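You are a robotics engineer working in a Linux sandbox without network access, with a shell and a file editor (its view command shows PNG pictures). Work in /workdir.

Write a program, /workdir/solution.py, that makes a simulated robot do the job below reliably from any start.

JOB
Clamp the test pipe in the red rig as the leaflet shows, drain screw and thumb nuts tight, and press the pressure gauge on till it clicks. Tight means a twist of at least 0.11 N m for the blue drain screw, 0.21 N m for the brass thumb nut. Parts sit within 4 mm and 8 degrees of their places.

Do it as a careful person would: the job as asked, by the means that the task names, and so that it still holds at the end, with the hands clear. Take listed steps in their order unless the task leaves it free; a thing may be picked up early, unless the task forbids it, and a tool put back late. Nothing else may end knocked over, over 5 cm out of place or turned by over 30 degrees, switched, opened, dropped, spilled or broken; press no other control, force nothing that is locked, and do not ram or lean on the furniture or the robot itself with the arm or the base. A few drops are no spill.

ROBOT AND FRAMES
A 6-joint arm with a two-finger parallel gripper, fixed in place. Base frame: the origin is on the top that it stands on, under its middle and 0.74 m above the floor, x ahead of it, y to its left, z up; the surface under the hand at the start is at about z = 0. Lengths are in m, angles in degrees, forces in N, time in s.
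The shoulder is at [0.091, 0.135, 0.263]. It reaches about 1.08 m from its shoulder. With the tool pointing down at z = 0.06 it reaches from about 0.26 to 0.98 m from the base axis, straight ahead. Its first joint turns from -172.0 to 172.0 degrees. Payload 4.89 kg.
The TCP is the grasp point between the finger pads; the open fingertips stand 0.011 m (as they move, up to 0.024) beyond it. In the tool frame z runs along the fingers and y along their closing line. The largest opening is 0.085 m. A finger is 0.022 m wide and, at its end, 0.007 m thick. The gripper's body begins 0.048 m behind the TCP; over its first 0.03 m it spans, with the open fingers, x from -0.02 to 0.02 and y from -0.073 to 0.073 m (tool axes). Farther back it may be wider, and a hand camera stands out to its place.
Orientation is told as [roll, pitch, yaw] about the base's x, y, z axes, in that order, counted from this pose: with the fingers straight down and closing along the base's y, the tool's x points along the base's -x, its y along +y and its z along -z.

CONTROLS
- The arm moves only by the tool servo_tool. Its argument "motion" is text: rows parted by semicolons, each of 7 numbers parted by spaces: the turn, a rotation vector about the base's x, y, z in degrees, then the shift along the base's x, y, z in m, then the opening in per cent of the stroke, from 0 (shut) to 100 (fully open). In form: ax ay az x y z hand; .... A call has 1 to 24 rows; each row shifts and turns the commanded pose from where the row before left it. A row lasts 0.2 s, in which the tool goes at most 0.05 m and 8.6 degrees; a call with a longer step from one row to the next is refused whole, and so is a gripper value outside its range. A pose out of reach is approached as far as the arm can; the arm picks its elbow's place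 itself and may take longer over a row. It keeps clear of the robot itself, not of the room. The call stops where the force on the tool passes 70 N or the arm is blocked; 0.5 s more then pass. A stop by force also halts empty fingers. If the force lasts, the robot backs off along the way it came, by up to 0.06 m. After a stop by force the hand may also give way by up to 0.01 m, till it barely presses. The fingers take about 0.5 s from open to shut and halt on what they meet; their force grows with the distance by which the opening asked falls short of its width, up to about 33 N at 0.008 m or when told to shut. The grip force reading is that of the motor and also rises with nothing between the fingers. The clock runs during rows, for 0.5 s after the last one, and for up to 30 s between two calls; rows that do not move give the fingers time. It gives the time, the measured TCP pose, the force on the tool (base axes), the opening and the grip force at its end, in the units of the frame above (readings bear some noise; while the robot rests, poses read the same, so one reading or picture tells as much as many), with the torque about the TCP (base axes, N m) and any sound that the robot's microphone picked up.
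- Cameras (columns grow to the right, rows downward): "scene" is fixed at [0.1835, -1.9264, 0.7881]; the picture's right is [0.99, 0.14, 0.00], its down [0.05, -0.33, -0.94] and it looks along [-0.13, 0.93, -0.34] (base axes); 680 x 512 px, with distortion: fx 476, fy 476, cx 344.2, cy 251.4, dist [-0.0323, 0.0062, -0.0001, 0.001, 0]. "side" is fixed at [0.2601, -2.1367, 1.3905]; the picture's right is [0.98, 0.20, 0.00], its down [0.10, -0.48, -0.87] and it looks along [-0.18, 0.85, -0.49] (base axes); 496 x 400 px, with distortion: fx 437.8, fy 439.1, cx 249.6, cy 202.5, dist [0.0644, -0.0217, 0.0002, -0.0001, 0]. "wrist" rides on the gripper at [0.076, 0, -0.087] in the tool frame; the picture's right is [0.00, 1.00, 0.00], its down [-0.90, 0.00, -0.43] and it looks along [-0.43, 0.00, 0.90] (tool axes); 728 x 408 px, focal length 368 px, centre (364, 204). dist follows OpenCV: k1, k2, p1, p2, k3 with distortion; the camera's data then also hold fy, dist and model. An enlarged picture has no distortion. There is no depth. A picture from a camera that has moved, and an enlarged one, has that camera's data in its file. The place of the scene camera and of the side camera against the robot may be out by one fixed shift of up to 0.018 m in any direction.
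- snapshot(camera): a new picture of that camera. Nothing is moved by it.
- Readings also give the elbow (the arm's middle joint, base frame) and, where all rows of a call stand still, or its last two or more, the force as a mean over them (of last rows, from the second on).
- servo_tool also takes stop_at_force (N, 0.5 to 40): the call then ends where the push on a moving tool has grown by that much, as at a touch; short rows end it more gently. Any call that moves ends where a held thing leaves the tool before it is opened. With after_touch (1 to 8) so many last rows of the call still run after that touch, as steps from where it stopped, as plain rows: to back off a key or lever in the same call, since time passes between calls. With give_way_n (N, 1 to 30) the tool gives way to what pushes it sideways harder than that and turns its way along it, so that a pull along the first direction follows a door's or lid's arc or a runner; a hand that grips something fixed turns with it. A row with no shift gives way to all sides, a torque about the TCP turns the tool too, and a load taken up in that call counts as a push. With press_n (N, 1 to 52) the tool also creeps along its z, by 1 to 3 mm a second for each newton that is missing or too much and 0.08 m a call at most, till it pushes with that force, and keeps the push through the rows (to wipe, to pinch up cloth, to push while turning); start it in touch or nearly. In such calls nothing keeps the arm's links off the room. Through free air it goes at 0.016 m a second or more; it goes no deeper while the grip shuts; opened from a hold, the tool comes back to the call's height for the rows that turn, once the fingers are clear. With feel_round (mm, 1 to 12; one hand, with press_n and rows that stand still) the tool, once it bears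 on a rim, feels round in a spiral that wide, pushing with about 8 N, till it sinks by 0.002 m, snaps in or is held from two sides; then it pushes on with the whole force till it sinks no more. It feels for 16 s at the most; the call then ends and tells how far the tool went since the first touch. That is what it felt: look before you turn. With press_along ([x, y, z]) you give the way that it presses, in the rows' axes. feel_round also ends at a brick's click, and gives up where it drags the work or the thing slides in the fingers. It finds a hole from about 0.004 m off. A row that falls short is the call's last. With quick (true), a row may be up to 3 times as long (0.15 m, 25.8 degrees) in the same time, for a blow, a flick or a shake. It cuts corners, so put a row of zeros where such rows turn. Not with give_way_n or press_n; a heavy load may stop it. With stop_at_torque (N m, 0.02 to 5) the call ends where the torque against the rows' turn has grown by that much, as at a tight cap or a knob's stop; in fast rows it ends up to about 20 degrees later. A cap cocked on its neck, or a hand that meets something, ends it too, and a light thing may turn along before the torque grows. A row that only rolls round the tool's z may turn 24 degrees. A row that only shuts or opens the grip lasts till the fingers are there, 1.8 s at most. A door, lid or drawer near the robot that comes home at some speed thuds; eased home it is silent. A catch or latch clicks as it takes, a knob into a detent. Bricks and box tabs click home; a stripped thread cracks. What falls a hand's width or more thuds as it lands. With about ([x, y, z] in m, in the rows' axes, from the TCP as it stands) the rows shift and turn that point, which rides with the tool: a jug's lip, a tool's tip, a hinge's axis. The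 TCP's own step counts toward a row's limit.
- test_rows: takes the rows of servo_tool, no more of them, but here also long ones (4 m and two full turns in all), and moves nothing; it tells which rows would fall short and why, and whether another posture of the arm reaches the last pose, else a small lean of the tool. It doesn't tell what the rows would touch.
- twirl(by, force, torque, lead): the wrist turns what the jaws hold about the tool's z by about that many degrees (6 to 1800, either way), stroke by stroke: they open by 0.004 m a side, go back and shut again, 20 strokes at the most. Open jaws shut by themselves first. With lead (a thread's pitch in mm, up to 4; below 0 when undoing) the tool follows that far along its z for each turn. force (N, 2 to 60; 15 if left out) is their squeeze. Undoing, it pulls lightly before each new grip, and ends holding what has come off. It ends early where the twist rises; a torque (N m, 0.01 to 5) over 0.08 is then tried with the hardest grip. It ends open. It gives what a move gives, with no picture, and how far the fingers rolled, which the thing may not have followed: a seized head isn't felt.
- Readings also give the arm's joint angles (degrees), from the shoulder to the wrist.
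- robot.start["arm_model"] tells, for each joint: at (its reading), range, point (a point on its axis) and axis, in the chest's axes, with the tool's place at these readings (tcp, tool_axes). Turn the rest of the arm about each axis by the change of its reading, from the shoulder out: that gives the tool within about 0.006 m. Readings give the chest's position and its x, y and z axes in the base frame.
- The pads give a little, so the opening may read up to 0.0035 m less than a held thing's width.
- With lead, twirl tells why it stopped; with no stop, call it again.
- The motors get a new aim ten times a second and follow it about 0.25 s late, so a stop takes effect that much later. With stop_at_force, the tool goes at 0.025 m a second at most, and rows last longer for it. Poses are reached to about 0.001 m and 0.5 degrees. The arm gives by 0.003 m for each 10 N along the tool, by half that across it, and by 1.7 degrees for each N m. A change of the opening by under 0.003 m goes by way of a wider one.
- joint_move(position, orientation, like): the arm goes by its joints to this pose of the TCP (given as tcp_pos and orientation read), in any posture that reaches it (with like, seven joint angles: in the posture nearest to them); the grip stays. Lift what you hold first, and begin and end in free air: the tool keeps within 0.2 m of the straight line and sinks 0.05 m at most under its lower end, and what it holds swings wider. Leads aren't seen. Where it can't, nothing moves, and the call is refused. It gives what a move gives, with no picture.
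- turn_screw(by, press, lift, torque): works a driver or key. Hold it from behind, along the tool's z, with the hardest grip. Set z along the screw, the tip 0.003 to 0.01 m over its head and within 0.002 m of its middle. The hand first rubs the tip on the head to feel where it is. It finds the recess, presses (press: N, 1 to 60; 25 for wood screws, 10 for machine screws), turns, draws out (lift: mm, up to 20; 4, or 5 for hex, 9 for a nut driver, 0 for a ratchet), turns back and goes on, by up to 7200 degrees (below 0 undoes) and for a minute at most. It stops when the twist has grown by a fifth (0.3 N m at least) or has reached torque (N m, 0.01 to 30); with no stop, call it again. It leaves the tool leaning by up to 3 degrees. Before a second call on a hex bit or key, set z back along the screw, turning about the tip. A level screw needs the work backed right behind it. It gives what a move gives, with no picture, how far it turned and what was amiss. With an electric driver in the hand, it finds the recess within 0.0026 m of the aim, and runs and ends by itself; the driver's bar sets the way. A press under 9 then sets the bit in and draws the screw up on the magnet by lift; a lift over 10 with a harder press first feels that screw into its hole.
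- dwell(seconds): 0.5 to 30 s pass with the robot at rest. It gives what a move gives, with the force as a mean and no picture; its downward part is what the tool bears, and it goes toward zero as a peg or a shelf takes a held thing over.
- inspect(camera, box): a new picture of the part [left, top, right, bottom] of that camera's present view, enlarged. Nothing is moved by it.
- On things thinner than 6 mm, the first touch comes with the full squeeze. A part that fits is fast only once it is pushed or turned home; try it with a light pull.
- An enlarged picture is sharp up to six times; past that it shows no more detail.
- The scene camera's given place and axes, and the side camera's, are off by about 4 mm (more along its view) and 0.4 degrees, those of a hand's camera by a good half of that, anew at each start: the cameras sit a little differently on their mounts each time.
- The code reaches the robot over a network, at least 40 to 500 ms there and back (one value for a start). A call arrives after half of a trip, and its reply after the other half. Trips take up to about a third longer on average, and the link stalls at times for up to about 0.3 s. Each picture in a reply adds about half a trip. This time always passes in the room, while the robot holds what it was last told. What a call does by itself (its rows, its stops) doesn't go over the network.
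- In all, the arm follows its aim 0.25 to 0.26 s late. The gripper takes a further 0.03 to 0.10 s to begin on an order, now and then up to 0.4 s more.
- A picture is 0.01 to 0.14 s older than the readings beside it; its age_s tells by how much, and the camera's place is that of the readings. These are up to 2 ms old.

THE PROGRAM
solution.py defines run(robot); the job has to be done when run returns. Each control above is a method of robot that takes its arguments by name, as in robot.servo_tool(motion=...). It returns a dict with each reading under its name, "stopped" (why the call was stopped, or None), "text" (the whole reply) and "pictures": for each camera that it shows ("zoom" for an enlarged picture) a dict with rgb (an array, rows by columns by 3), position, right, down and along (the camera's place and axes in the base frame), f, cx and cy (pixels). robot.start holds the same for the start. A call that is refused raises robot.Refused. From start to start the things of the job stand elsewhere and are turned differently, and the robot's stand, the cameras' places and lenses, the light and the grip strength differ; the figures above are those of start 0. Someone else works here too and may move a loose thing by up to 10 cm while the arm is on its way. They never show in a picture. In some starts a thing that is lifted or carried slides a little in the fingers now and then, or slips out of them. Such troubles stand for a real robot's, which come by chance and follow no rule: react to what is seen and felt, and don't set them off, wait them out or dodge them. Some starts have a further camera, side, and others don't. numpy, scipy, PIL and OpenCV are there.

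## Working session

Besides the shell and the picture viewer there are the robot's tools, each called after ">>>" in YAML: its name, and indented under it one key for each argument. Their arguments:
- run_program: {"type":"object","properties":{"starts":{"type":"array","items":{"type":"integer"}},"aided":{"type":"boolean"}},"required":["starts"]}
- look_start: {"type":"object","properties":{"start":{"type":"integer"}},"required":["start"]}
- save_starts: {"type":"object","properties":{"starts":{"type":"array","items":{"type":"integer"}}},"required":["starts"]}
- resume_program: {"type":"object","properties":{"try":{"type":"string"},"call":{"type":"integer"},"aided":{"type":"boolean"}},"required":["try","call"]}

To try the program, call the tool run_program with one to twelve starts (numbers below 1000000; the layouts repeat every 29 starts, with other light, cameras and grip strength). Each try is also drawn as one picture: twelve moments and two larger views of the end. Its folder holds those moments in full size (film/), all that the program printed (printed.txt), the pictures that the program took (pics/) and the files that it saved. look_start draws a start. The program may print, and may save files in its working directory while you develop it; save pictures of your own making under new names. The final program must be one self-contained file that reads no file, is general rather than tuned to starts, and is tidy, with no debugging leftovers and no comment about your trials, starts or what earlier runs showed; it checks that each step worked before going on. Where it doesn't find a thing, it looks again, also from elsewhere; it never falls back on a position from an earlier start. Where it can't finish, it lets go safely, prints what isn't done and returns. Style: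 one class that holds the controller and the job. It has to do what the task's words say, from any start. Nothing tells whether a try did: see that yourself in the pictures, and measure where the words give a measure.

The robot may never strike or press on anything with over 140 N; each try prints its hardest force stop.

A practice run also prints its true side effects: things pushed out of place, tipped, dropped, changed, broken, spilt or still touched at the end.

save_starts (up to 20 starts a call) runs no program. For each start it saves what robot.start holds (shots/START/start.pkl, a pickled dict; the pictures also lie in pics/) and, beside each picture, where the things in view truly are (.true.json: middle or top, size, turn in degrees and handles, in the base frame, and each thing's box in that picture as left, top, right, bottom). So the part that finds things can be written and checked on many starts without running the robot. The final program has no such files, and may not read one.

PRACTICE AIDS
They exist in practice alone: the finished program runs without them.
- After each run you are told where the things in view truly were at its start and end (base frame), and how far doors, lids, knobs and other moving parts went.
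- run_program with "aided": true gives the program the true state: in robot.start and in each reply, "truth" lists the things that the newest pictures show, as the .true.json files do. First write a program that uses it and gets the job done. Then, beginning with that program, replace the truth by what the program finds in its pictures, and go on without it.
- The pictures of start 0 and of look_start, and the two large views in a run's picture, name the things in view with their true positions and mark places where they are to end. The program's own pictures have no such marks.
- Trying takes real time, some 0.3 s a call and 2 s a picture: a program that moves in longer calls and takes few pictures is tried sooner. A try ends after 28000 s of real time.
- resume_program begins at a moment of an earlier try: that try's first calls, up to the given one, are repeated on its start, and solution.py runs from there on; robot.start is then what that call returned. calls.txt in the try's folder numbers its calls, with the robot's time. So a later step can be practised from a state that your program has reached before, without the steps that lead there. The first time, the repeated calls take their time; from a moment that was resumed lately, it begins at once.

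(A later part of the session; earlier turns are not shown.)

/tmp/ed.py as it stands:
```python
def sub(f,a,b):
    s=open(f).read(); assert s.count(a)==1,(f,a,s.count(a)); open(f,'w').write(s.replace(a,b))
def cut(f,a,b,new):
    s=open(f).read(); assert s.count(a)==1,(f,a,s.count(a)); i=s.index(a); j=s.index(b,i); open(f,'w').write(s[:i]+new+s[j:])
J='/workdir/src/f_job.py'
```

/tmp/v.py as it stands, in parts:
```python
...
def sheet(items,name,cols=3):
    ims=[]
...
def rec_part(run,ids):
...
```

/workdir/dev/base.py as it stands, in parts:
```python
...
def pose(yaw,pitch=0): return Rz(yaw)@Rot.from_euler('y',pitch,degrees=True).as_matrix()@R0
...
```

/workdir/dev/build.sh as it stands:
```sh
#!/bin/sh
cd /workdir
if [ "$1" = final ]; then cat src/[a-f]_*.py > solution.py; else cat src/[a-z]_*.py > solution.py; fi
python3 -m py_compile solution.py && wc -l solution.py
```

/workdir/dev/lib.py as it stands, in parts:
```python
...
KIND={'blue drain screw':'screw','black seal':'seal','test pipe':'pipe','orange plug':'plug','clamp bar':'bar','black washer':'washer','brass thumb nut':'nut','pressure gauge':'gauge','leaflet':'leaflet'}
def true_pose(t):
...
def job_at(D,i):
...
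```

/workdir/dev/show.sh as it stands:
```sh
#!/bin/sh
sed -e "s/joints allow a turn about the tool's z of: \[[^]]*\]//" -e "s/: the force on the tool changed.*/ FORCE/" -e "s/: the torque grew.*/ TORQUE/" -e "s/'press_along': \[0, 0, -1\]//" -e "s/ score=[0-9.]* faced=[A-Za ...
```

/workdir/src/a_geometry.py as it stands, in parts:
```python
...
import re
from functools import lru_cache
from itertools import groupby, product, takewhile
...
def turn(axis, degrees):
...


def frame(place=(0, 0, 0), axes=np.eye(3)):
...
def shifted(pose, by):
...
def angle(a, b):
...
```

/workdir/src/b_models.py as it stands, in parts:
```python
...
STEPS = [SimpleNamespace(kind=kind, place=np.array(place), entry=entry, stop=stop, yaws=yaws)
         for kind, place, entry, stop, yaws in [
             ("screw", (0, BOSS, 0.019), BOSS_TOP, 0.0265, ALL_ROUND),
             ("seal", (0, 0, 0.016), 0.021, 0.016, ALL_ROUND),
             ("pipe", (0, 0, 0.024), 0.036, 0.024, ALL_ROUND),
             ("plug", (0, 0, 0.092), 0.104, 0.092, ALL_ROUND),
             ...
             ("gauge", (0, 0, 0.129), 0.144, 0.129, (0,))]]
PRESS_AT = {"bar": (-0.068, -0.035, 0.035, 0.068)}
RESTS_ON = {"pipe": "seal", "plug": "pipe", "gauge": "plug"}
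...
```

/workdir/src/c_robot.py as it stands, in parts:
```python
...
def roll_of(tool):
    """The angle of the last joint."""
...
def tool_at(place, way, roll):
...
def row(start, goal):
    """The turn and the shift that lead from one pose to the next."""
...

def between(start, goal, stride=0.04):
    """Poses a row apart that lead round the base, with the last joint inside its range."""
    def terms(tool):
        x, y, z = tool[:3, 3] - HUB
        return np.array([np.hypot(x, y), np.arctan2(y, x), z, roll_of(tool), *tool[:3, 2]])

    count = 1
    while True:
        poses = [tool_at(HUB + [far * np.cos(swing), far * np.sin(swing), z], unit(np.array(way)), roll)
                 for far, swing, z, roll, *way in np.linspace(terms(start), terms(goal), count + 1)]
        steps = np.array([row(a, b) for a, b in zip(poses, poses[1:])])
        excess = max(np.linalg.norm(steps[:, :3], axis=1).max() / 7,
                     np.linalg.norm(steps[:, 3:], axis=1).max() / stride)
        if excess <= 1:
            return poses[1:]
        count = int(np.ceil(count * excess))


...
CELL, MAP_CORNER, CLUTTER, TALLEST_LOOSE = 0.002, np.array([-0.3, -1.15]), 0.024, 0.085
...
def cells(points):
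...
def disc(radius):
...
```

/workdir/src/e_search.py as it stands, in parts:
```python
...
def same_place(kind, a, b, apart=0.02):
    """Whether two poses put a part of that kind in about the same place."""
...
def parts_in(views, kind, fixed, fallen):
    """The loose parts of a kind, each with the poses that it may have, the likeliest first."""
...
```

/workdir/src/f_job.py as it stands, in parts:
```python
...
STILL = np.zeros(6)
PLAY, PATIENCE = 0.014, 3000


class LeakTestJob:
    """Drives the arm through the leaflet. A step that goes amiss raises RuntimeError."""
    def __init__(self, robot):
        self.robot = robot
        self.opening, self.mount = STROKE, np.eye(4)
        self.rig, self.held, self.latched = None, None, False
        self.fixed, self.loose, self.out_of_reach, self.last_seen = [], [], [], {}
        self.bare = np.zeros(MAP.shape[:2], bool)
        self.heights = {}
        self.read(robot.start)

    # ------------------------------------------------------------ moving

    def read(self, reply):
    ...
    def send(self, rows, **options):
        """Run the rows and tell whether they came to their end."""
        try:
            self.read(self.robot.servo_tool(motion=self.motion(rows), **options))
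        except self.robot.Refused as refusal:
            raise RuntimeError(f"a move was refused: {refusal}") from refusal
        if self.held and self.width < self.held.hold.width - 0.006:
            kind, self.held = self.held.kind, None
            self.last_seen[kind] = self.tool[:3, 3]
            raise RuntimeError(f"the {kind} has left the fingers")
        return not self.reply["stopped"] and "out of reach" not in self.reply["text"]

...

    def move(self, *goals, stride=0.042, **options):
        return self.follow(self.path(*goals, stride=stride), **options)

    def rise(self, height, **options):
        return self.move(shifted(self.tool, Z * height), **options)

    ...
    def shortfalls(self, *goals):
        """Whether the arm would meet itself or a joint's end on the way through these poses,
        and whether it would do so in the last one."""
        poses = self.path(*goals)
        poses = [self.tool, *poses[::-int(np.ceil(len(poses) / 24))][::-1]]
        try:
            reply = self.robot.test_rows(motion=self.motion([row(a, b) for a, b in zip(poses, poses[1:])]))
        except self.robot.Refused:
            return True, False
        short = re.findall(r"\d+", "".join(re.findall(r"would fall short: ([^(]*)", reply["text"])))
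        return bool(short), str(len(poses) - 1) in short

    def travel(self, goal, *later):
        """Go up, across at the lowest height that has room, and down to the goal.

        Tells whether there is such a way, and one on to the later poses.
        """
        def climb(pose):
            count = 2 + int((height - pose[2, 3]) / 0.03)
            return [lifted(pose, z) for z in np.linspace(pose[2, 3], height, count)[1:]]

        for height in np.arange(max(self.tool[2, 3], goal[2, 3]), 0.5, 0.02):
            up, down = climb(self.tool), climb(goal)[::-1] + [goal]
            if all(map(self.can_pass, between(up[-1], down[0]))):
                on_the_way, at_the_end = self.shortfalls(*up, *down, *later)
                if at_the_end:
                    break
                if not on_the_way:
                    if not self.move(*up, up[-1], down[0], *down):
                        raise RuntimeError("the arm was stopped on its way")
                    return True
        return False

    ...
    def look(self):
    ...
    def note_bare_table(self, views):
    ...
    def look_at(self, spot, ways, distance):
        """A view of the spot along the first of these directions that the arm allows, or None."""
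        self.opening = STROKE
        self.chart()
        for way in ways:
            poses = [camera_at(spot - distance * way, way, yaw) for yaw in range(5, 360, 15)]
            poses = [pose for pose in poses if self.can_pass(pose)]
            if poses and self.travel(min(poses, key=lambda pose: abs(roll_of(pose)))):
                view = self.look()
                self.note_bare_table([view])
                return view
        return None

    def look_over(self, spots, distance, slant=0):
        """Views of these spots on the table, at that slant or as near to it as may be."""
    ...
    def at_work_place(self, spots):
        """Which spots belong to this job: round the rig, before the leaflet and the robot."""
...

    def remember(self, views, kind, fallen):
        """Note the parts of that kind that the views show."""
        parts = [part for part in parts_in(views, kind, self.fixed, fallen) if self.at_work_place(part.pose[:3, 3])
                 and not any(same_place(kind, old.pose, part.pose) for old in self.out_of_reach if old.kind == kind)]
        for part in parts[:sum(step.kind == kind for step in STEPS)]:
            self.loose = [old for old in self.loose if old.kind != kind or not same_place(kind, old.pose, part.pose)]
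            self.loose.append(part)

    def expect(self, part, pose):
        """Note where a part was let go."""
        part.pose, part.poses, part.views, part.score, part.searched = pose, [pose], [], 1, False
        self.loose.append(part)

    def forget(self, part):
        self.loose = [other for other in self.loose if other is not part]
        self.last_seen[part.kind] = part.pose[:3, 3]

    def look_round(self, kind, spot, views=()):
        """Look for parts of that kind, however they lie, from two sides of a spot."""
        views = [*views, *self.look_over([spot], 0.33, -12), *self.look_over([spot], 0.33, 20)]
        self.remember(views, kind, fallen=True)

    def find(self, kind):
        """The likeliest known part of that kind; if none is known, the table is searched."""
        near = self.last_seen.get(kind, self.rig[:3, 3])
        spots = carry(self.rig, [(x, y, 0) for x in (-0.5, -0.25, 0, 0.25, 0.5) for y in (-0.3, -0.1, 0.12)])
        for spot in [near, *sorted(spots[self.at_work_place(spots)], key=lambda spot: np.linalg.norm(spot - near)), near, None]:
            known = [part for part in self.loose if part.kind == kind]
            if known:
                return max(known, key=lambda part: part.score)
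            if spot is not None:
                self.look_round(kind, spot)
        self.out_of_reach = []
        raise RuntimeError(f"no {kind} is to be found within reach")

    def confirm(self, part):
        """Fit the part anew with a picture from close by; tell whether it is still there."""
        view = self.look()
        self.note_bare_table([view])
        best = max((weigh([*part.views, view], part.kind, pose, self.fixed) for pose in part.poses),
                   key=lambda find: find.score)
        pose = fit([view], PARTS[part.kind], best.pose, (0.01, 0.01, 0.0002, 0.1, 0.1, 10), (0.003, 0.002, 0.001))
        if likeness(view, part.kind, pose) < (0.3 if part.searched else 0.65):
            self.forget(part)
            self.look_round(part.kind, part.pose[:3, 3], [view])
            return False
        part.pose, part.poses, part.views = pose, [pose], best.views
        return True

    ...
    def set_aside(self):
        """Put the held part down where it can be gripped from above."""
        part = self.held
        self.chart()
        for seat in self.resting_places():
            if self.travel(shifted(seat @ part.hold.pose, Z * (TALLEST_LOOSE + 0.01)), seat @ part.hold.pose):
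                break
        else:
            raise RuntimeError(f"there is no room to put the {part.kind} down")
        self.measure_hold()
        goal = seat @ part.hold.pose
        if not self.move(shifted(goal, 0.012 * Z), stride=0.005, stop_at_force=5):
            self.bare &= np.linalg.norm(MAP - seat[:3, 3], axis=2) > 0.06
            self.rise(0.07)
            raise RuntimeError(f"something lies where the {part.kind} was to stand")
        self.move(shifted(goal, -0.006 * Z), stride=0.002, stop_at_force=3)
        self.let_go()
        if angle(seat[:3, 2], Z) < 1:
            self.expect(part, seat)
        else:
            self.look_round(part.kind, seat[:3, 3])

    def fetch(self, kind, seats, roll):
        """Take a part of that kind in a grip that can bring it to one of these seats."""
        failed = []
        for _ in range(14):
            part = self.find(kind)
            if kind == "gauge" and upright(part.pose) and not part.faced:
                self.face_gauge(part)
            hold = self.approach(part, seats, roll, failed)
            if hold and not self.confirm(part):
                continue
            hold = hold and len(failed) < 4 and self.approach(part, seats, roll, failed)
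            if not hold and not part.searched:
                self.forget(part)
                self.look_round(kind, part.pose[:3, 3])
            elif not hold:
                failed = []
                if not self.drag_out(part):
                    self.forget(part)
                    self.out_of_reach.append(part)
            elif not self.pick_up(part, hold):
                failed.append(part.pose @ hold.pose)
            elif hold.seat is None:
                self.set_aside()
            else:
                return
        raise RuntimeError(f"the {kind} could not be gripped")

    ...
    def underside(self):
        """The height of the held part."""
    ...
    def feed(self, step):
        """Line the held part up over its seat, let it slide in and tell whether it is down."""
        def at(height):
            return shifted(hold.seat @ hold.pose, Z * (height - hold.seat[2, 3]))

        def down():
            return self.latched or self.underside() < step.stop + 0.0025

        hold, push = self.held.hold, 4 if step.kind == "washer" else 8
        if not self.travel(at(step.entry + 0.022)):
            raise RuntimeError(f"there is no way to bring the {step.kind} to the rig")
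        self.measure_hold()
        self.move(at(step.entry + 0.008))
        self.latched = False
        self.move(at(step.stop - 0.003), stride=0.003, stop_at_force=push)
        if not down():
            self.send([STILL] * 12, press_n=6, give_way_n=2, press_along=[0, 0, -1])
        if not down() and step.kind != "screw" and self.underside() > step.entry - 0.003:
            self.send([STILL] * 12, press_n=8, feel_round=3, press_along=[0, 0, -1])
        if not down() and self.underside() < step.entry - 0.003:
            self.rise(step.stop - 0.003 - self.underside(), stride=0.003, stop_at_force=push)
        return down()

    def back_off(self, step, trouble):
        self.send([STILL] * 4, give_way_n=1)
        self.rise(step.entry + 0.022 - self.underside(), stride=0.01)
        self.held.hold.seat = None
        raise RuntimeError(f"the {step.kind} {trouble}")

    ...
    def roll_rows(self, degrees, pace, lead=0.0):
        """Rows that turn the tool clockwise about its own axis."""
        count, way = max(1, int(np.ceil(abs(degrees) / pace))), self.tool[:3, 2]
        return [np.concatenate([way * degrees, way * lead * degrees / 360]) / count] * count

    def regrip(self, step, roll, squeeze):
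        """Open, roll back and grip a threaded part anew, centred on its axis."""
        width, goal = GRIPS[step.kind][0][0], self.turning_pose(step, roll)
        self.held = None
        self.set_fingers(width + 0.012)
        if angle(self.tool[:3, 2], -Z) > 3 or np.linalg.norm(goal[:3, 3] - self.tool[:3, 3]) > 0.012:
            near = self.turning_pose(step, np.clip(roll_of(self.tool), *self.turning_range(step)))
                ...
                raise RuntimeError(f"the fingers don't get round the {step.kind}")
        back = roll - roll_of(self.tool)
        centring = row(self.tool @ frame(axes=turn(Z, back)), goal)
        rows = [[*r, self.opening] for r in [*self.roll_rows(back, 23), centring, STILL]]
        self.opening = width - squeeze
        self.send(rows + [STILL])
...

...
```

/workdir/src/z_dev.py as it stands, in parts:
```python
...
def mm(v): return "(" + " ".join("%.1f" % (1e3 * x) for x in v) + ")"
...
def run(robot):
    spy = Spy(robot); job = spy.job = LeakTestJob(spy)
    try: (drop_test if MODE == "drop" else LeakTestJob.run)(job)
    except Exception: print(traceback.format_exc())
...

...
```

View /workdir/view/a.png

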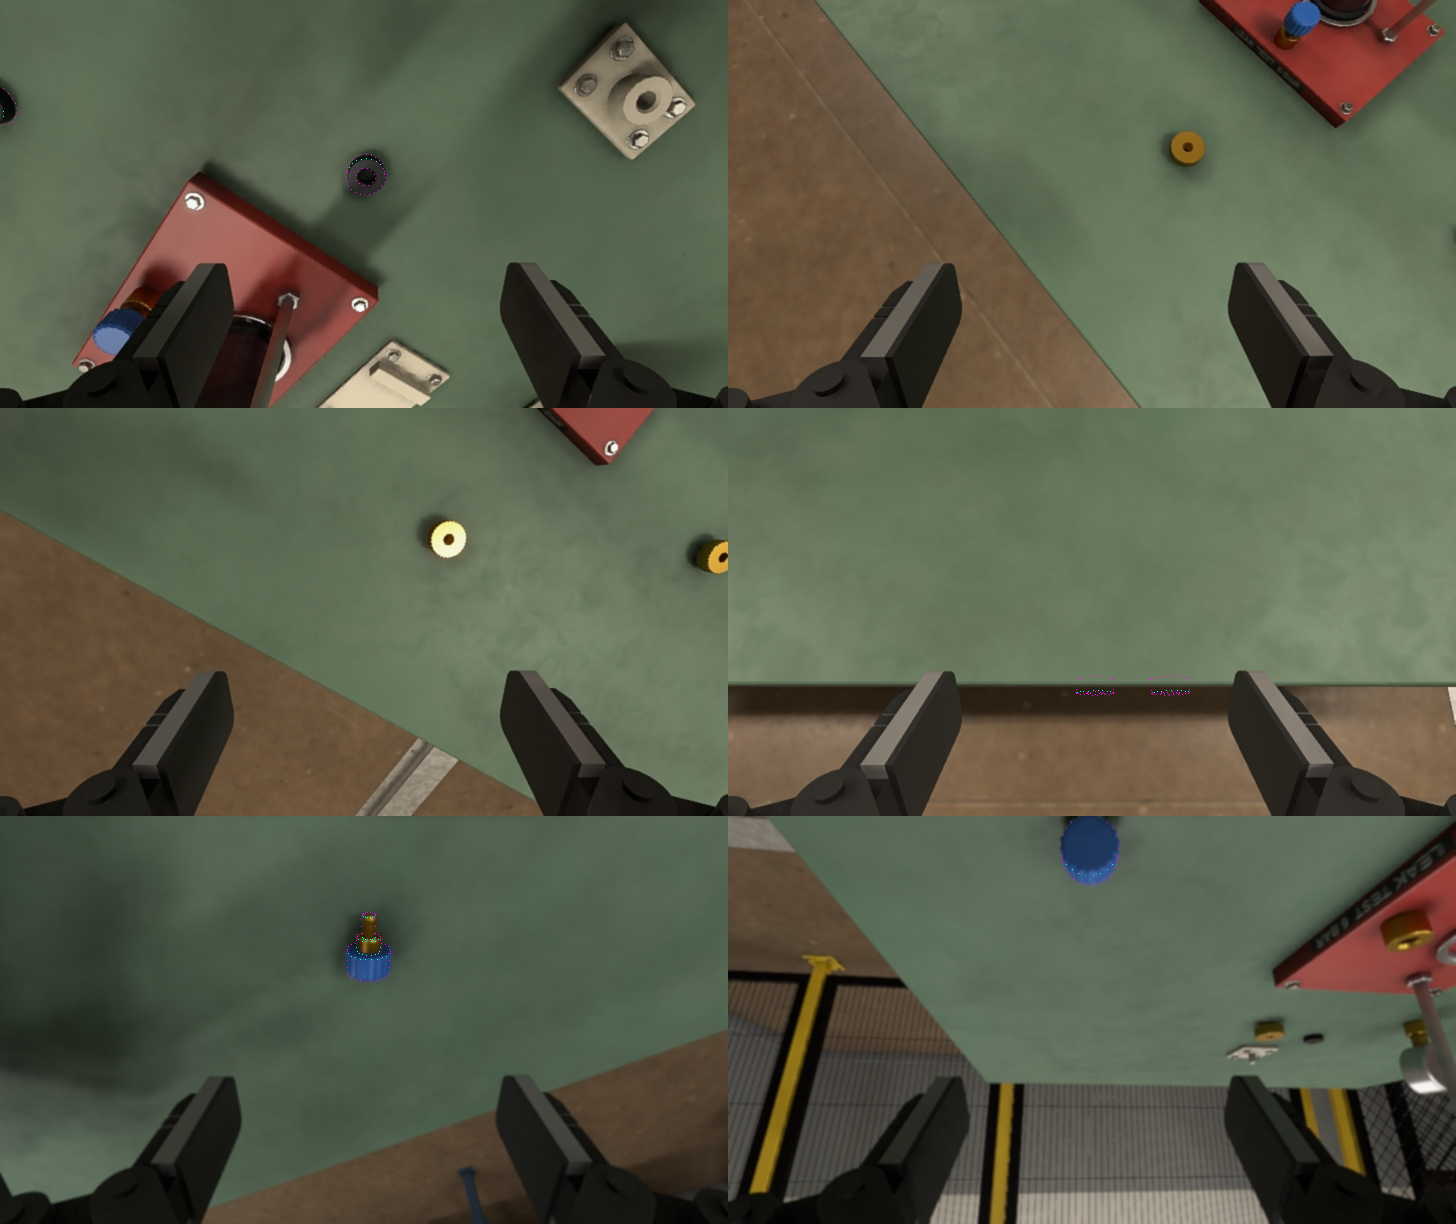

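```bash
cd /workdir && for s in 11 23 21 24; do echo "== $s"; dev/show.sh runs/024_start$s/log.txt | grep -B11 "back_off {" | grep -v "look\|^..measure_hold$" | cut -c1-230; done
```

```text
== 11
..=> pick_up True cpu43
.feed {bar}
 #166 t371 servo14 (394.2 -409.8 198.2) u171.9 o [0.0 0.1 -44.6] j -20.8 F [-0.71 -0.12 -1.53] T [0.01 0.04 0.01] w39.7 g25
..=> measure_hold None in tool (-1.4 0.8 26.2) tilt -0.5 was (-1.5 -0.0 26.3) base (395.7 -410.2 172.0)y135 t0.7 TRUE [((396.0 -411.0 172.0) -44.0 2)] cpu43
 #168 t373 servo1 (394.7 -408.1 184.3) u158.1 o [0.3 -0.5 -45.1] j -20.5 F [0.3 -0.2 -1.9] T [-0.02 -0.01 0.01] w39.7 g25
 #169 t377 servo17 {stop_at_force: 8} (395.8 -409.4 150.8) u124.6 o [0.3 -0.5 -45.1] j -20.4 F [0.3 -0.1 -1.0] T [0.03 0.04 -0.03] w39.7 g25 stopped in row 14 FORCE
 #170 t380 servo12 {press_n: 6 give_way_n: 2 } (395.8 -409.5 150.7) u124.5 o [0.3 -0.5 -45.1] j -20.4 F [-0.81 1.45 4.22] T [0.18 0.16 -0.07] w39.7 g25
 #171 t381 servo6 {stop_at_force: 8} (395.7 -409.2 149.7) u123.5 o [0.3 -0.5 -45.1] j -20.4 F [0.4 -0.6 -1.7] T [0.0 -0.01 0.02] w39.7 g25 stopped in row 3 FORCE
.=> feed False cpu43
.back_off {bar} doesnt slide in
--
..=> pick_up True cpu45
.feed {bar}
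 #190 t420 servo23 (395.6 -409.3 196.9) u172.5 o [-0.2 0.4 -45.1] j -20.1 F [-0.34 0.36 -1.57] T [-0.01 -0.01 0.01] w39.8 g25
..=> measure_hold None in tool (-1.4 0.4 24.6) tilt -0.1 was (-1.1 -0.0 24.4) base (396.7 -410.0 172.3)y135 t0.6 TRUE [((397.0 -410.0 172.0) -45.0 1)] cpu45
 #192 t422 servo1 (395.3 -408.3 182.0) u157.5 o [0.2 -0.2 -45.1] j -20.3 F [0.1 0.2 -2.7] T [0.0 0.01 0.0] w39.8 g25
 #193 t426 servo17 {stop_at_force: 8} (395.5 -409.6 140.5) u116.0 o [0.1 -0.3 -45.1] j -20.4 F [-0.1 -0.9 -1.8] T [-0.04 -0.01 -0.01] w39.8 g24 stopped in row 17 FORCE
 #194 t430 servo12 {press_n: 6 give_way_n: 2 } (395.6 -409.6 140.0) u115.5 o [0.0 -0.7 -45.1] j -20.4 F [0.13 0.06 3.77] T [-0.07 -0.06 0.01] w39.8 g25
 #195 t431 servo3 {stop_at_force: 8} (395.4 -409.3 140.1) u115.6 o [0.1 -0.7 -45.1] j -20.4 F [-0.7 -0.5 -1.1] T [-0.01 -0.03 -0.01] w39.8 g25 stopped in row 3 FORCE
.=> feed False cpu45
.back_off {bar} doesnt slide in
== 23
.feed {bar}
 #192 t392 servo14 (535.5 -412.4 196.0) u172.0 o [0.1 -0.1 -44.8] j -8.5 F [0.1 -0.48 -1.83] T [0.0 -0.03 0.0] w40.1 g44
..=> measure_hold None in tool (-0.5 -0.2 23.9) tilt 0.2 was (-0.0 -0.0 24.0) base (535.8 -412.9 172.1)y135 t0.4 TRUE [((535.0 -412.0 172.0) -45.0 0)] cpu43
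 #194 t394 servo1 (538.5 -409.4 181.3) u157.4 o [-0.3 0.3 -44.7] j -8.0 F [0.6 0.3 -2.5] T [-0.04 0.0 0.05] w40.1 g44
 #195 t395 servo17 {stop_at_force: 8} (539.9 -409.0 174.6) u150.7 o [-0.3 0.0 -44.8] j -7.8 F [-0.1 0.4 0.2] T [0.09 0.05 0.02] w40.1 g44 stopped in row 5 FORCE
 #196 t398 servo12 {press_n: 6 give_way_n: 2 } (540.2 -408.8 174.6) u150.7 o [0.0 0.1 -44.8] j -7.9 F [-0.27 0.22 4.19] T [-0.27 -0.22 -0.01] w40.1 g43
 #197 t404 servo12 {press_n: 8 feel_round: 3 } (540.2 -411.4 138.8) u115.1 o [-0.1 7.4 -44.8] j -7.6 F [-0.08 -0.72 2.05] T [-0.08 -0.04 -0.01] w40.1 g44 the tool went since the first touch: [-0.0004 -0.0026 -0.0358] stopped in ro
 #198 t405 servo3 {stop_at_force: 8} (540.2 -411.4 138.8) u115.1 o [-0.1 7.4 -44.7] j -7.6 F [-0.1 0.4 -0.4] T [-0.05 -0.01 0.02] w40.1 g44 stopped in row 3 FORCE
.=> feed False cpu43
.back_off {bar} doesnt slide in
== 21
..=> pick_up True cpu72
.feed {washer}
 #255 t508 servo15 (437.1 -524.0 197.0) u170.7 o [0.1 0.4 -65.1] j -1.1 F [-0.56 0.33 -0.29] T [-0.03 0.0 0.02] w21.7 g44
..=> measure_hold None in tool (0.6 -0.0 26.7) tilt -0.1 was (0.6 0.0 26.3) base (436.8 -523.3 170.3)y-5 t0.5 TRUE [((437.0 -522.0 171.0) -29.0 1)] cpu72
 #257 t509 servo1 (436.8 -522.0 184.6) u157.9 o [0.0 -0.1 -65.1] j -1.1 F [0.5 -1.0 0.0] T [0.04 -0.02 -0.01] w21.7 g44
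 #258 t511 servo13 {stop_at_force: 4} (436.9 -521.9 175.5) u148.8 o [0.1 -0.2 -65.5] j -0.7 F [-0.7 -0.2 0.7] T [-0.03 -0.01 0.01] w21.7 g44 stopped in row 6 FORCE
 #259 t514 servo12 {press_n: 6 give_way_n: 2 } (437.1 -522.5 165.3) u138.6 o [0.0 -0.4 -65.5] j -0.7 F [0.87 -2.11 1.93] T [-0.04 0.02 0.0] w21.7 g44
 #260 t515 servo6 {stop_at_force: 4} (437.1 -522.4 163.8) u137.1 o [0.1 -0.2 -65.5] j -0.7 F [0.4 -1.3 -0.9] T [0.02 -0.02 0.03] w21.7 g44 stopped in row 2 FORCE
.=> feed False cpu72
.back_off {washer} doesnt slide in
== 24
..=> pick_up True cpu49
.feed {washer}
 #210 t407 servo14 (401.8 -485.8 197.6) u170.2 o [0.4 0.2 -65.4] j -2.7 F [0.51 0.32 -0.21] T [-0.01 0.04 -0.02] w22.1 g25
..=> measure_hold None in tool (-0.1 0.1 26.9) tilt -0.2 was (0.6 0.0 27.4) base (402.1 -485.7 170.7)y25 t0.5 TRUE [((402.0 -486.0 170.0) 112.0 1) ((319.0 -405.0 124.0) -4.0 0)] cpu49
 #212 t408 servo1 (401.7 -487.1 186.5) u159.6 o [-0.1 -0.4 -64.9] j -3.0 F [-0.6 0.6 0.4] T [0.0 0.02 0.0] w22.1 g24
 #213 t410 servo13 {stop_at_force: 4} (402.0 -487.5 176.0) u149.1 o [-0.1 -0.3 -64.9] j -3.0 F [-0.4 0.1 -0.1] T [0.02 0.0 0.01] w22.1 g25 stopped in row 5 FORCE
 #214 t413 servo12 {press_n: 6 give_way_n: 2 } (401.7 -486.7 160.3) u133.4 o [-0.1 -0.4 -64.9] j -3.0 F [-0.75 1.62 0.89] T [0.01 0.03 0.02] w22.1 g25
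 #215 t414 servo5 {stop_at_force: 4} (401.7 -486.9 157.7) u130.8 o [-0.1 -0.4 -64.9] j -3.0 F [-0.1 -0.1 -0.1] T [0.0 0.01 0.01] w22.1 g25 stopped in row 2 FORCE
.=> feed False cpu49
.back_off {washer} doesnt slide in
```

```bash
cd /workdir && ls runs/024_start23/; sed -n '190,197p' runs/024_start23/calls.txt | cut -c1-400; grep -n "#19[2-5] " runs/024_start23/log.txt | cut -c1-200
```

```text
calls.txt
film
film.png
log.txt
pics
printed.txt
rec.pkl
solution.py
190 388.8 s servo_tool
191 389.0 s test_rows
192 392.5 s servo_tool
193 392.6 s snapshot
194 393.6 s servo_tool
195 395.2 s servo_tool
196 398.2 s servo_tool
197 403.8 s servo_tool
303:    #192 t392 servo14  (535.5 -412.4 196.0) u172.0 o [0.1, -0.1, -44.8] j -8.5 F [0.1, -0.48, -1.83] T [0.0, -0.03, 0.0] w40.1 g44
305:    #193 look 22 measure_hold
307:    #194 t394 servo1  (538.5 -409.4 181.3) u157.4 o [-0.3, 0.3, -44.7] j -8.0 F [0.6, 0.3, -2.5] T [-0.04, 0.0, 0.05] w40.1 g44
308:    #195 t395 servo17 {'stop_at_force': 8} (539.9 -409.0 174.6) u150.7 o [-0.3, 0.0, -44.8] j -7.8 F [-0.1, 0.4, 0.2] T [0.09, 0.05, 0.02] w40.1 g44 stopped in row 5: the force on the tool changed
```

```bash
cd /workdir && cat >> src/z_dev.py <<'E'
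def servo_test(self):
    cmd = [self.tool.copy()]
    def go(rows, tag, **k):
        self.send(rows, **k)
        for r in rows: cmd[0] = frame(cmd[0][:3, 3] + r[3:6], Rotation.from_rotvec(r[:3], degrees=True).as_matrix() @ cmd[0][:3, :3])
        return "%s%s" % (tag, mm(self.tool[:3, 3] - cmd[0][:3, 3]))
    def to(goals, tag, stride=0.042, **k):
        path = [cmd[0]] + [p for a, b in zip([cmd[0], *goals], goals) for p in between(a, b, stride)]
        rows = [row(a, b) for a, b in zip(path, path[1:])]
        for i in range(0, len(rows), 24): out = go(rows[i:i + 24], tag, **k)
        return out
    rng = np.random.default_rng(1)
    for i in range(14):
        spot = turn(Z, rng.uniform(-55, 10)) @ X * rng.uniform(0.5, 0.72) + Z * 0.36
        goal = tool_at(spot, -Z, rng.uniform(-60, 60))
        out = [to([shifted(cmd[0], Z * (0.4 - cmd[0][2, 3])), shifted(goal, 0.04 * Z), goal], "trav")]
        if i % 2: self.read(self.robot.dwell(seconds=1)); out.append("dwell" + mm(self.tool[:3, 3] - cmd[0][:3, 3]))
        else: out.append(go([STILL] * 3, "still"))
        out.append(to([shifted(goal, -0.014 * Z)], "row"))
        out.append(to([shifted(goal, -0.022 * Z)], "slow", 0.003, stop_at_force=8))
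        out.append(to([shifted(goal, -0.04 * Z)], "slow", 0.003, stop_at_force=8))
        print(*out)
MODE = "servo"
E
python3 - <<'E'
exec(open('/tmp/ed.py').read())
sub('/workdir/src/z_dev.py','(drop_test if MODE == "drop" else LeakTestJob.run)(job)','(LeakTestJob.run if MODE == "job" else globals()[MODE + "_test"])(job)')
E
dev/build.sh
```

```text
1639 solution.py
```

>>> run_program:
  starts: [23]
  aided: true

```text
start 23: the program ran to its end; ended at 122 s after 70 calls; force stops 0; side effects: none; picture: runs/025_start23/film.png
truly, at the start (base frame, m): black seal middle [0.504, -0.231, 0.01], turned -155.0 degrees; test pipe middle [0.348, -0.365, 0.04], turned -5.0 degrees; orange plug middle [0.46, -0.576, 0.026], turned -114.0 degrees; clamp bar middle [0.401, -0.261, 0.006], turned -40.0 degrees; black washer middle [0.597, -0.25, 0.004], turned 177.0 degrees; black washer middle [0.585, -0.363, 0.004], turned -154.0 degrees; blue drain screw middle [0.365, -0.104, 0.017], turned -109.0 degrees; brass thumb nut middle [0.66, -0.576, 0.008], turned 176.0 degrees; brass thumb nut middle [0.712, -0.467, 0.008], turned -65.0 degrees; pressure gauge middle [0.653, -0.686, 0.039], turned 75.0 degrees
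truly, at the end (base frame, m): black seal middle [0.504, -0.231, 0.01], turned -155.0 degrees; test pipe middle [0.348, -0.365, 0.04], turned -5.0 degrees; orange plug middle [0.46, -0.576, 0.026], turned -114.0 degrees; clamp bar middle [0.401, -0.261, 0.006], turned -40.0 degrees; black washer middle [0.597, -0.25, 0.004], turned 177.0 degrees; black washer middle [0.585, -0.363, 0.004], turned -154.0 degrees; blue drain screw middle [0.365, -0.104, 0.017], turned -109.0 degrees; brass thumb nut middle [0.66, -0.576, 0.008], turned 176.0 degrees; brass thumb nut middle [0.712, -0.467, 0.008], turned -65.0 degrees; pressure gauge middle [0.653, -0.686, 0.039], turned 75.0 degrees
trav(-2.1 1.5 1.1) still(-1.1 1.5 1.1) row(-1.0 2.2 0.3) slow(-0.2 1.3 0.0) slow(0.7 -0.0 -0.4)
trav(-0.7 0.0 -0.9) dwell(-0.5 -0.3 -0.7) row(-0.2 -0.3 -0.2) slow(-0.5 -0.3 -1.3) slow(-0.1 0.8 -0.9)
trav(-1.7 1.4 -1.6) still(-1.8 1.5 -1.8) row(-1.8 0.3 -2.0) slow(-1.1 0.5 -1.5) slow(0.1 -1.5 -1.2)
trav(-1.9 -0.7 -0.2) dwell(-1.6 -0.4 -0.1) row(-0.0 -0.6 0.8) slow(-0.4 -0.5 -0.7) slow(-0.2 -0.6 -0.7)
trav(-1.2 0.7 0.0) still(-1.5 0.5 0.0) row(-1.4 0.5 -0.6) slow(-0.6 0.2 -1.2) slow(0.4 -0.4 -1.4)
trav(0.1 0.1 -0.4) dwell(-0.3 -0.3 -0.2) row(-0.1 -0.2 -0.8) slow(-0.3 -0.2 -1.7) slow(-0.0 -0.7 -1.3)
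trav(-0.0 -0.8 -3.2) still(-0.0 -0.3 -3.2) row(-0.1 -0.7 -2.2) slow(-0.1 -0.1 -1.9) slow(-0.6 0.5 -1.9)
trav(2.6 -0.2 -1.0) dwell(2.5 -0.2 -1.3) row(1.6 -1.2 -1.2) slow(0.7 -0.1 -1.8) slow(0.5 -0.1 -2.0)
trav(0.2 -1.1 -2.9) still(0.2 -1.4 -2.9) row(1.2 -1.4 -2.8) slow(-0.0 -1.2 -1.7) slow(0.1 -0.4 -2.1)
trav(-0.8 -1.5 -1.4) dwell(-0.7 -1.3 -1.3) row(-1.0 -0.7 -1.5) slow(-0.3 -0.2 -2.9) slow(-0.6 0.4 -2.8)
trav(-0.1 -2.6 -4.8) still(-0.2 -2.7 -4.3) row(0.0 -1.9 -4.7) slow(-0.2 -0.8 -3.9) slow(1.0 -0.9 -3.0)
trav(1.0 -0.0 -3.2) dwell(0.4 -0.1 -3.6) row(0.2 -1.1 -3.7) slow(0.6 -0.3 -3.5) slow(0.5 -0.3 -3.5)
trav(-0.0 0.2 -2.6) still(0.5 0.6 -2.7) row(1.5 -0.4 -2.9) slow(0.1 -0.0 -3.6) slow(-0.2 -0.6 -3.5)
trav(0.1 1.4 -2.7) dwell(0.2 1.4 -3.0) row(-0.2 0.3 -3.2) slow(-0.1 0.7 -4.1) slow(0.3 0.3 -3.9)
calls 70 pictures 0 t 122.0 cpu 0 MB 115
```

```bash
cd /workdir && export OMP_NUM_THREADS=1 && python3 - <<'E'
exec(open('/tmp/ed.py').read())
import re
Z='/workdir/src/z_dev.py'
s=open(Z).read(); s=s[:s.index('def servo_test')]; open(Z,'w').write(s)
sub('/workdir/src/c_robot.py','''def between(start, goal''','''def after(pose, step):
    """The pose to which a row leads."""
    return frame(pose[:3, 3] + step[3:6], turn(step[:3], 1) @ pose[:3, :3])


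def between(start, goal''')
sub(J,'''        self.fixed, self.loose, self.out_of_reach, self.last_seen = [], [], [], {}
''','''        self.fixed, self.loose, self.letdowns, self.lost_at = [], [], [], {}
''')
sub(J,'''        self.read(robot.start)
''','''        self.read(robot.start)
        self.aim = self.tool
''')
cut(J,'''        if self.held and self.width < self.held.hold.width - 0.006:''','''    def move(self''','''        done = not self.reply["stopped"] and "out of reach" not in self.reply["text"]
        self.track(rows, done and not {"press_n", "give_way_n"} & options.keys())
        if self.held and self.width < self.held.hold.width - 0.006:
            kind, self.held = self.held.kind, None
            self.lost_at[kind] = self.tool[:3, 3]
            raise RuntimeError(f"the {kind} has left the fingers")
        return done

    def track(self, rows, as_told):
        """Keep count of the commanded pose. The arm settles on that only by and by, so after
        rows that ran as told, the measured pose corrects the count but a little."""
        aim = reduce(after, rows, self.aim)
        share = 0.25 * (np.linalg.norm(aim[:3, 3] - self.aim[:3, 3]) > 0.005) if as_told else 1
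        self.aim = after(aim, share * row(aim, self.tool))

    def follow(self, poses, **options):
        for first in range(0, len(poses), 24):
            path = [self.aim, *poses[first:first + 24]]
            if not self.send([row(a, b) for a, b in zip(path, path[1:])], **options):
                return False
        return True

    def path(self, *goals, stride=0.042):
        return [pose for a, b in zip((self.aim, *goals), goals) for pose in between(a, b, stride)]

''')
sub('/workdir/src/a_geometry.py','from functools import lru_cache','from functools import lru_cache, reduce')
sub(J,'return self.move(shifted(self.tool, Z * height), **options)','return self.move(shifted(self.aim, Z * height), **options)')
sub(J,'poses = [self.tool, *poses[::-int','poses = [self.aim, *poses[::-int')
sub(J,'up, down = climb(self.tool), climb(goal)','up, down = climb(self.aim), climb(goal)')
sub(J,'''count, way = max(1, int(np.ceil(abs(degrees) / pace))), self.tool[:3, 2]''','''count, way = max(1, int(np.ceil(abs(degrees) / pace))), self.aim[:3, 2]''')
sub(J,'''        back = roll - roll_of(self.tool)
        centring = row(self.tool @ frame(axes=turn(Z, back)), goal)
''','''        back = roll - roll_of(self.aim)
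        centring = row(self.aim @ frame(axes=turn(Z, back)), goal)
''')
# search
cut(J,'''    def remember(self''','''    def expect(self''','''    def on_table(self, pose):
        """Whether a pose lies well inside the bounds of the table, as far as that has been seen."""
        top = cv2.morphologyEx(self.bare.astype(np.uint8), cv2.MORPH_OPEN, disc(0.02))
        return cv2.pointPolygonTest(cv2.convexHull(cv2.findNonZero(top)), cells(pose[:3, 3]), True) * CELL > 0.008

    def remember(self, views, kind, fallen):
        """Note the parts of that kind that the views show, unless they have twice come to nothing."""
        parts = [part for part in parts_in(views, kind, self.fixed, fallen)
                 if self.at_work_place(part.pose[:3, 3]) and self.on_table(part.pose)
                 and sum(old.kind == kind and same_place(kind, old.pose, part.pose) for old in self.letdowns) < 2]
        for part in parts[:sum(step.kind == kind for step in STEPS)]:
            self.loose = [old for old in self.loose if old.kind != kind or not same_place(kind, old.pose, part.pose)]
            self.loose.append(part)

''')
sub(J,'''        self.loose = [other for other in self.loose if other is not part]
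        self.last_seen[part.kind] = part.pose[:3, 3]
''','''        self.loose = [other for other in self.loose if other is not part]

    def look_again(self, part, spot, views=()):
        """Give up what is known of a part and look for it round that spot."""
        self.forget(part)
        if not part.searched or part.kind not in self.lost_at:
            self.lost_at[part.kind] = spot
        self.look_round(part.kind, spot, views)
''')
sub(J,'near = self.last_seen.get(','near = self.lost_at.get(')
sub(J,'''        self.out_of_reach = []
''','''        self.letdowns = []
''')
cut(J,'''        view = self.look()
        self.note_bare_table([view])
        best = max(''','''        best = max(''','''        leaning = angle(self.tool[:3, 2], -Z) > 25
        view, *_ = self.look_over([part.pose[:3, 3]] * int(leaning), 0.25) or [self.look()]
        self.note_bare_table([view])
''')
sub(J,'''            self.forget(part)
            self.look_round(part.kind, part.pose[:3, 3], [view])
''','''            self.letdowns += [part] * part.searched
            self.look_again(part, part.pose[:3, 3], [view])
''')
sub(J,'''                self.forget(part)
                self.look_round(part.kind, tool[:3, 3] + shift)
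''','''                self.look_again(part, tool[:3, 3] + shift)
''')
sub(J,'''                self.forget(part)
                self.look_round(kind, part.pose[:3, 3])
''','''                self.look_again(part, part.pose[:3, 3])
''')
sub(J,'self.out_of_reach.append(part)','self.letdowns += [part, part]')
sub(J,'''        else:
            self.look_round(part.kind, seat[:3, 3])
''','''        else:
            self.lost_at[part.kind] = seat[:3, 3]
            self.look_round(part.kind, seat[:3, 3])
''')
cut(J,'''        self.move(at(step.entry + 0.008))
''','''    def back_off''','''        self.latched = False
        self.move(at(step.entry + 0.018), at(step.stop - 0.003), stride=0.003, stop_at_force=push)
        if not down():
            self.send([STILL] * 12, **EASE_IN)
        if not down() and step.kind != "screw" and self.underside() > step.entry - 0.003:
            self.send([STILL] * 12, press_n=8, feel_round=3, press_along=[0, 0, -1])
        if not down() and self.underside() < step.entry - 0.003:
            self.rise(step.stop - 0.003 - self.underside(), stride=0.003, stop_at_force=push)
            if not down():
                self.send([STILL] * 18, **EASE_IN)
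        return down() or self.underside() < step.stop + SLIDES_DOWN.get(step.kind, 0)

''')
sub(J,'''PLAY, PATIENCE = 0.014, 3000
''','''EASE_IN = dict(press_n=6, give_way_n=2, press_along=[0, 0, -1])
PLAY, PATIENCE = 0.014, 3000
''')
sub('/workdir/src/a_geometry.py' if 'PRESS_AT =' in open('/workdir/src/a_geometry.py').read() else '/workdir/src/b_models.py','PRESS_AT =','''# From this far over its seat, a part is guided so well that it slides down by itself.
SLIDES_DOWN = {"bar": 0.014, "washer": 0.016}
PRESS_AT =''')
sub(Z,'self.last_seen[kind]','self.lost_at[kind]')
E
grep -n "last_seen\|out_of_reach" src/*.py dev/*.py; grep -n "self.tool" src/f_job.py | cut -c1-170
```

```text
21:        self.aim = self.tool
27:        self.tool = frame(reply["tcp_pos"],
48:            self.lost_at[kind] = self.tool[:3, 3]
57:        self.aim = after(aim, share * row(aim, self.tool))
100:        for height in np.arange(max(self.tool[2, 3], goal[2, 3]), 0.5, 0.02):
177:        return make_view(picture, self.tool, self.width, self.mount)
226:        self.rise(max(0.0, 0.37 - self.tool[2, 3]))
300:        leaning = angle(self.tool[:3, 2], -Z) > 25
341:                         + 4 * (hold.width != GRIPS[part.kind][0][0]) + abs(roll_of(tool) - roll_of(self.tool)) / 400)
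363:            lined_up = gap(self.tool, goal) < 0.015 and np.linalg.norm(row(self.tool, goal)[:3]) < 25
398:        self.move(shifted(goal, Z * (self.tool[2, 3] - goal[2, 3])))
400:        above = self.tool[2, 3] - goal[2, 3]
411:        miss = (goal[:3, 3] - self.tool[:3, 3]) @ self.tool[:3, :3]
430:        view.pose, view.tool = np.linalg.inv(self.tool) @ view.pose, np.eye(4)
435:            pose = shifted(np.linalg.inv(hold.pose), -slide * self.tool[2, :3])
448:                 - 0.03 * np.linalg.norm(spots - self.tool[:3, 3], axis=1)
513:        return (self.tool @ np.linalg.inv(self.held.hold.pose))[2, 3]
624:        if angle(self.tool[:3, 2], -Z) > 3 or np.linalg.norm(goal[:3, 3] - self.tool[:3, 3]) > 0.012:
625:            near = self.turning_pose(step, np.clip(roll_of(self.tool), *self.turning_range(step)))
647:            poses = [axis @ frame(axes=turn(Z, -roll)) @ np.linalg.inv(axis) @ self.tool
648:                     for roll in np.arange(7, min(high - roll_of(self.tool), 168), 7)]
725:        self.move(lifted(self.tool, max(self.tool[2, 3], 0.33)))
```

```bash
cd /workdir && export OMP_NUM_THREADS=1 && dev/build.sh && cat > /tmp/a.py <<'E'
exec(open('/tmp/v.py').read())
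ims=[]
for run in ['024_start25','024_start18','024_start11','024_start6','024_start21','024_start23']:
    D=rec_part(run,range(9)); D['rec']=D['rec'][:9]
    job=job_at(D,8)
    top = cv2.morphologyEx(job.bare.astype(np.uint8), cv2.MORPH_OPEN, disc(0.02)); hull=cv2.convexHull(cv2.findNonZero(top))
    im=np.dstack([job.bare*90+top*90]*3).astype('u1'); cv2.polylines(im,[hull],True,(255,0,0),2)
    T=[t for t in D['truth'] if t['name'] in KIND]
    print(run,[(KIND[t['name']],job.on_table(true_pose(t)),round(cv2.pointPolygonTest(hull,cells(true_pose(t)[:3,3]),True)*2)) for t in T])
    ims.append(cv2.resize(im[::-1],None,fx=0.5,fy=0.5))
    if run.endswith('25'): print([job.on_table(frame(p)) for p in [(0.277,-0.4376,0),(0.651,-0.446,0),(0.185,-0.435,0)]])
sheet(ims,'a.png',3)
E
python3 /tmp/a.py
```

```text
1647 solution.py
024_start25 [('seal', True, 256), ('pipe', True, 340), ('plug', True, 334), ('bar', True, 334), ('washer', True, 185), ('screw', True, 158), ('nut', True, 301), ('nut', True, 170), ('gauge', True, 169), ('leaflet', True, 124)]
[False, False, False]
024_start18 [('seal', True, 335), ('pipe', True, 223), ('plug', True, 370), ('bar', True, 286), ('washer', True, 238), ('washer', True, 303), ('screw', True, 231), ('nut', True, 245), ('nut', True, 359), ('gauge', True, 237), ('leaflet', True, 100)]
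024_start11 [('seal', True, 363), ('pipe', True, 213), ('plug', True, 328), ('bar', True, 281), ('washer', True, 266), ('washer', True, 363), ('screw', True, 341), ('nut', True, 238), ('nut', True, 145), ('gauge', True, 305), ('leaflet', True, 96)]
024_start6 [('seal', True, 313), ('pipe', True, 279), ('plug', True, 303), ('bar', True, 281), ('washer', True, 280), ('washer', True, 181), ('screw', True, 232), ('nut', True, 345), ('nut', True, 275), ('gauge', True, 217), ('leaflet', True, 89)]
024_start21 [('seal', True, 211), ('pipe', True, 255), ('plug', True, 350), ('bar', True, 298), ('screw', True, 367), ('nut', True, 326), ('nut', True, 342), ('gauge', True, 244)]
024_start23 [('seal', True, 326), ('pipe', True, 277), ('plug', True, 206), ('bar', True, 388), ('washer', True, 266), ('washer', True, 346), ('screw', True, 253), ('nut', True, 347), ('nut', True, 313), ('gauge', True, 265)]
```

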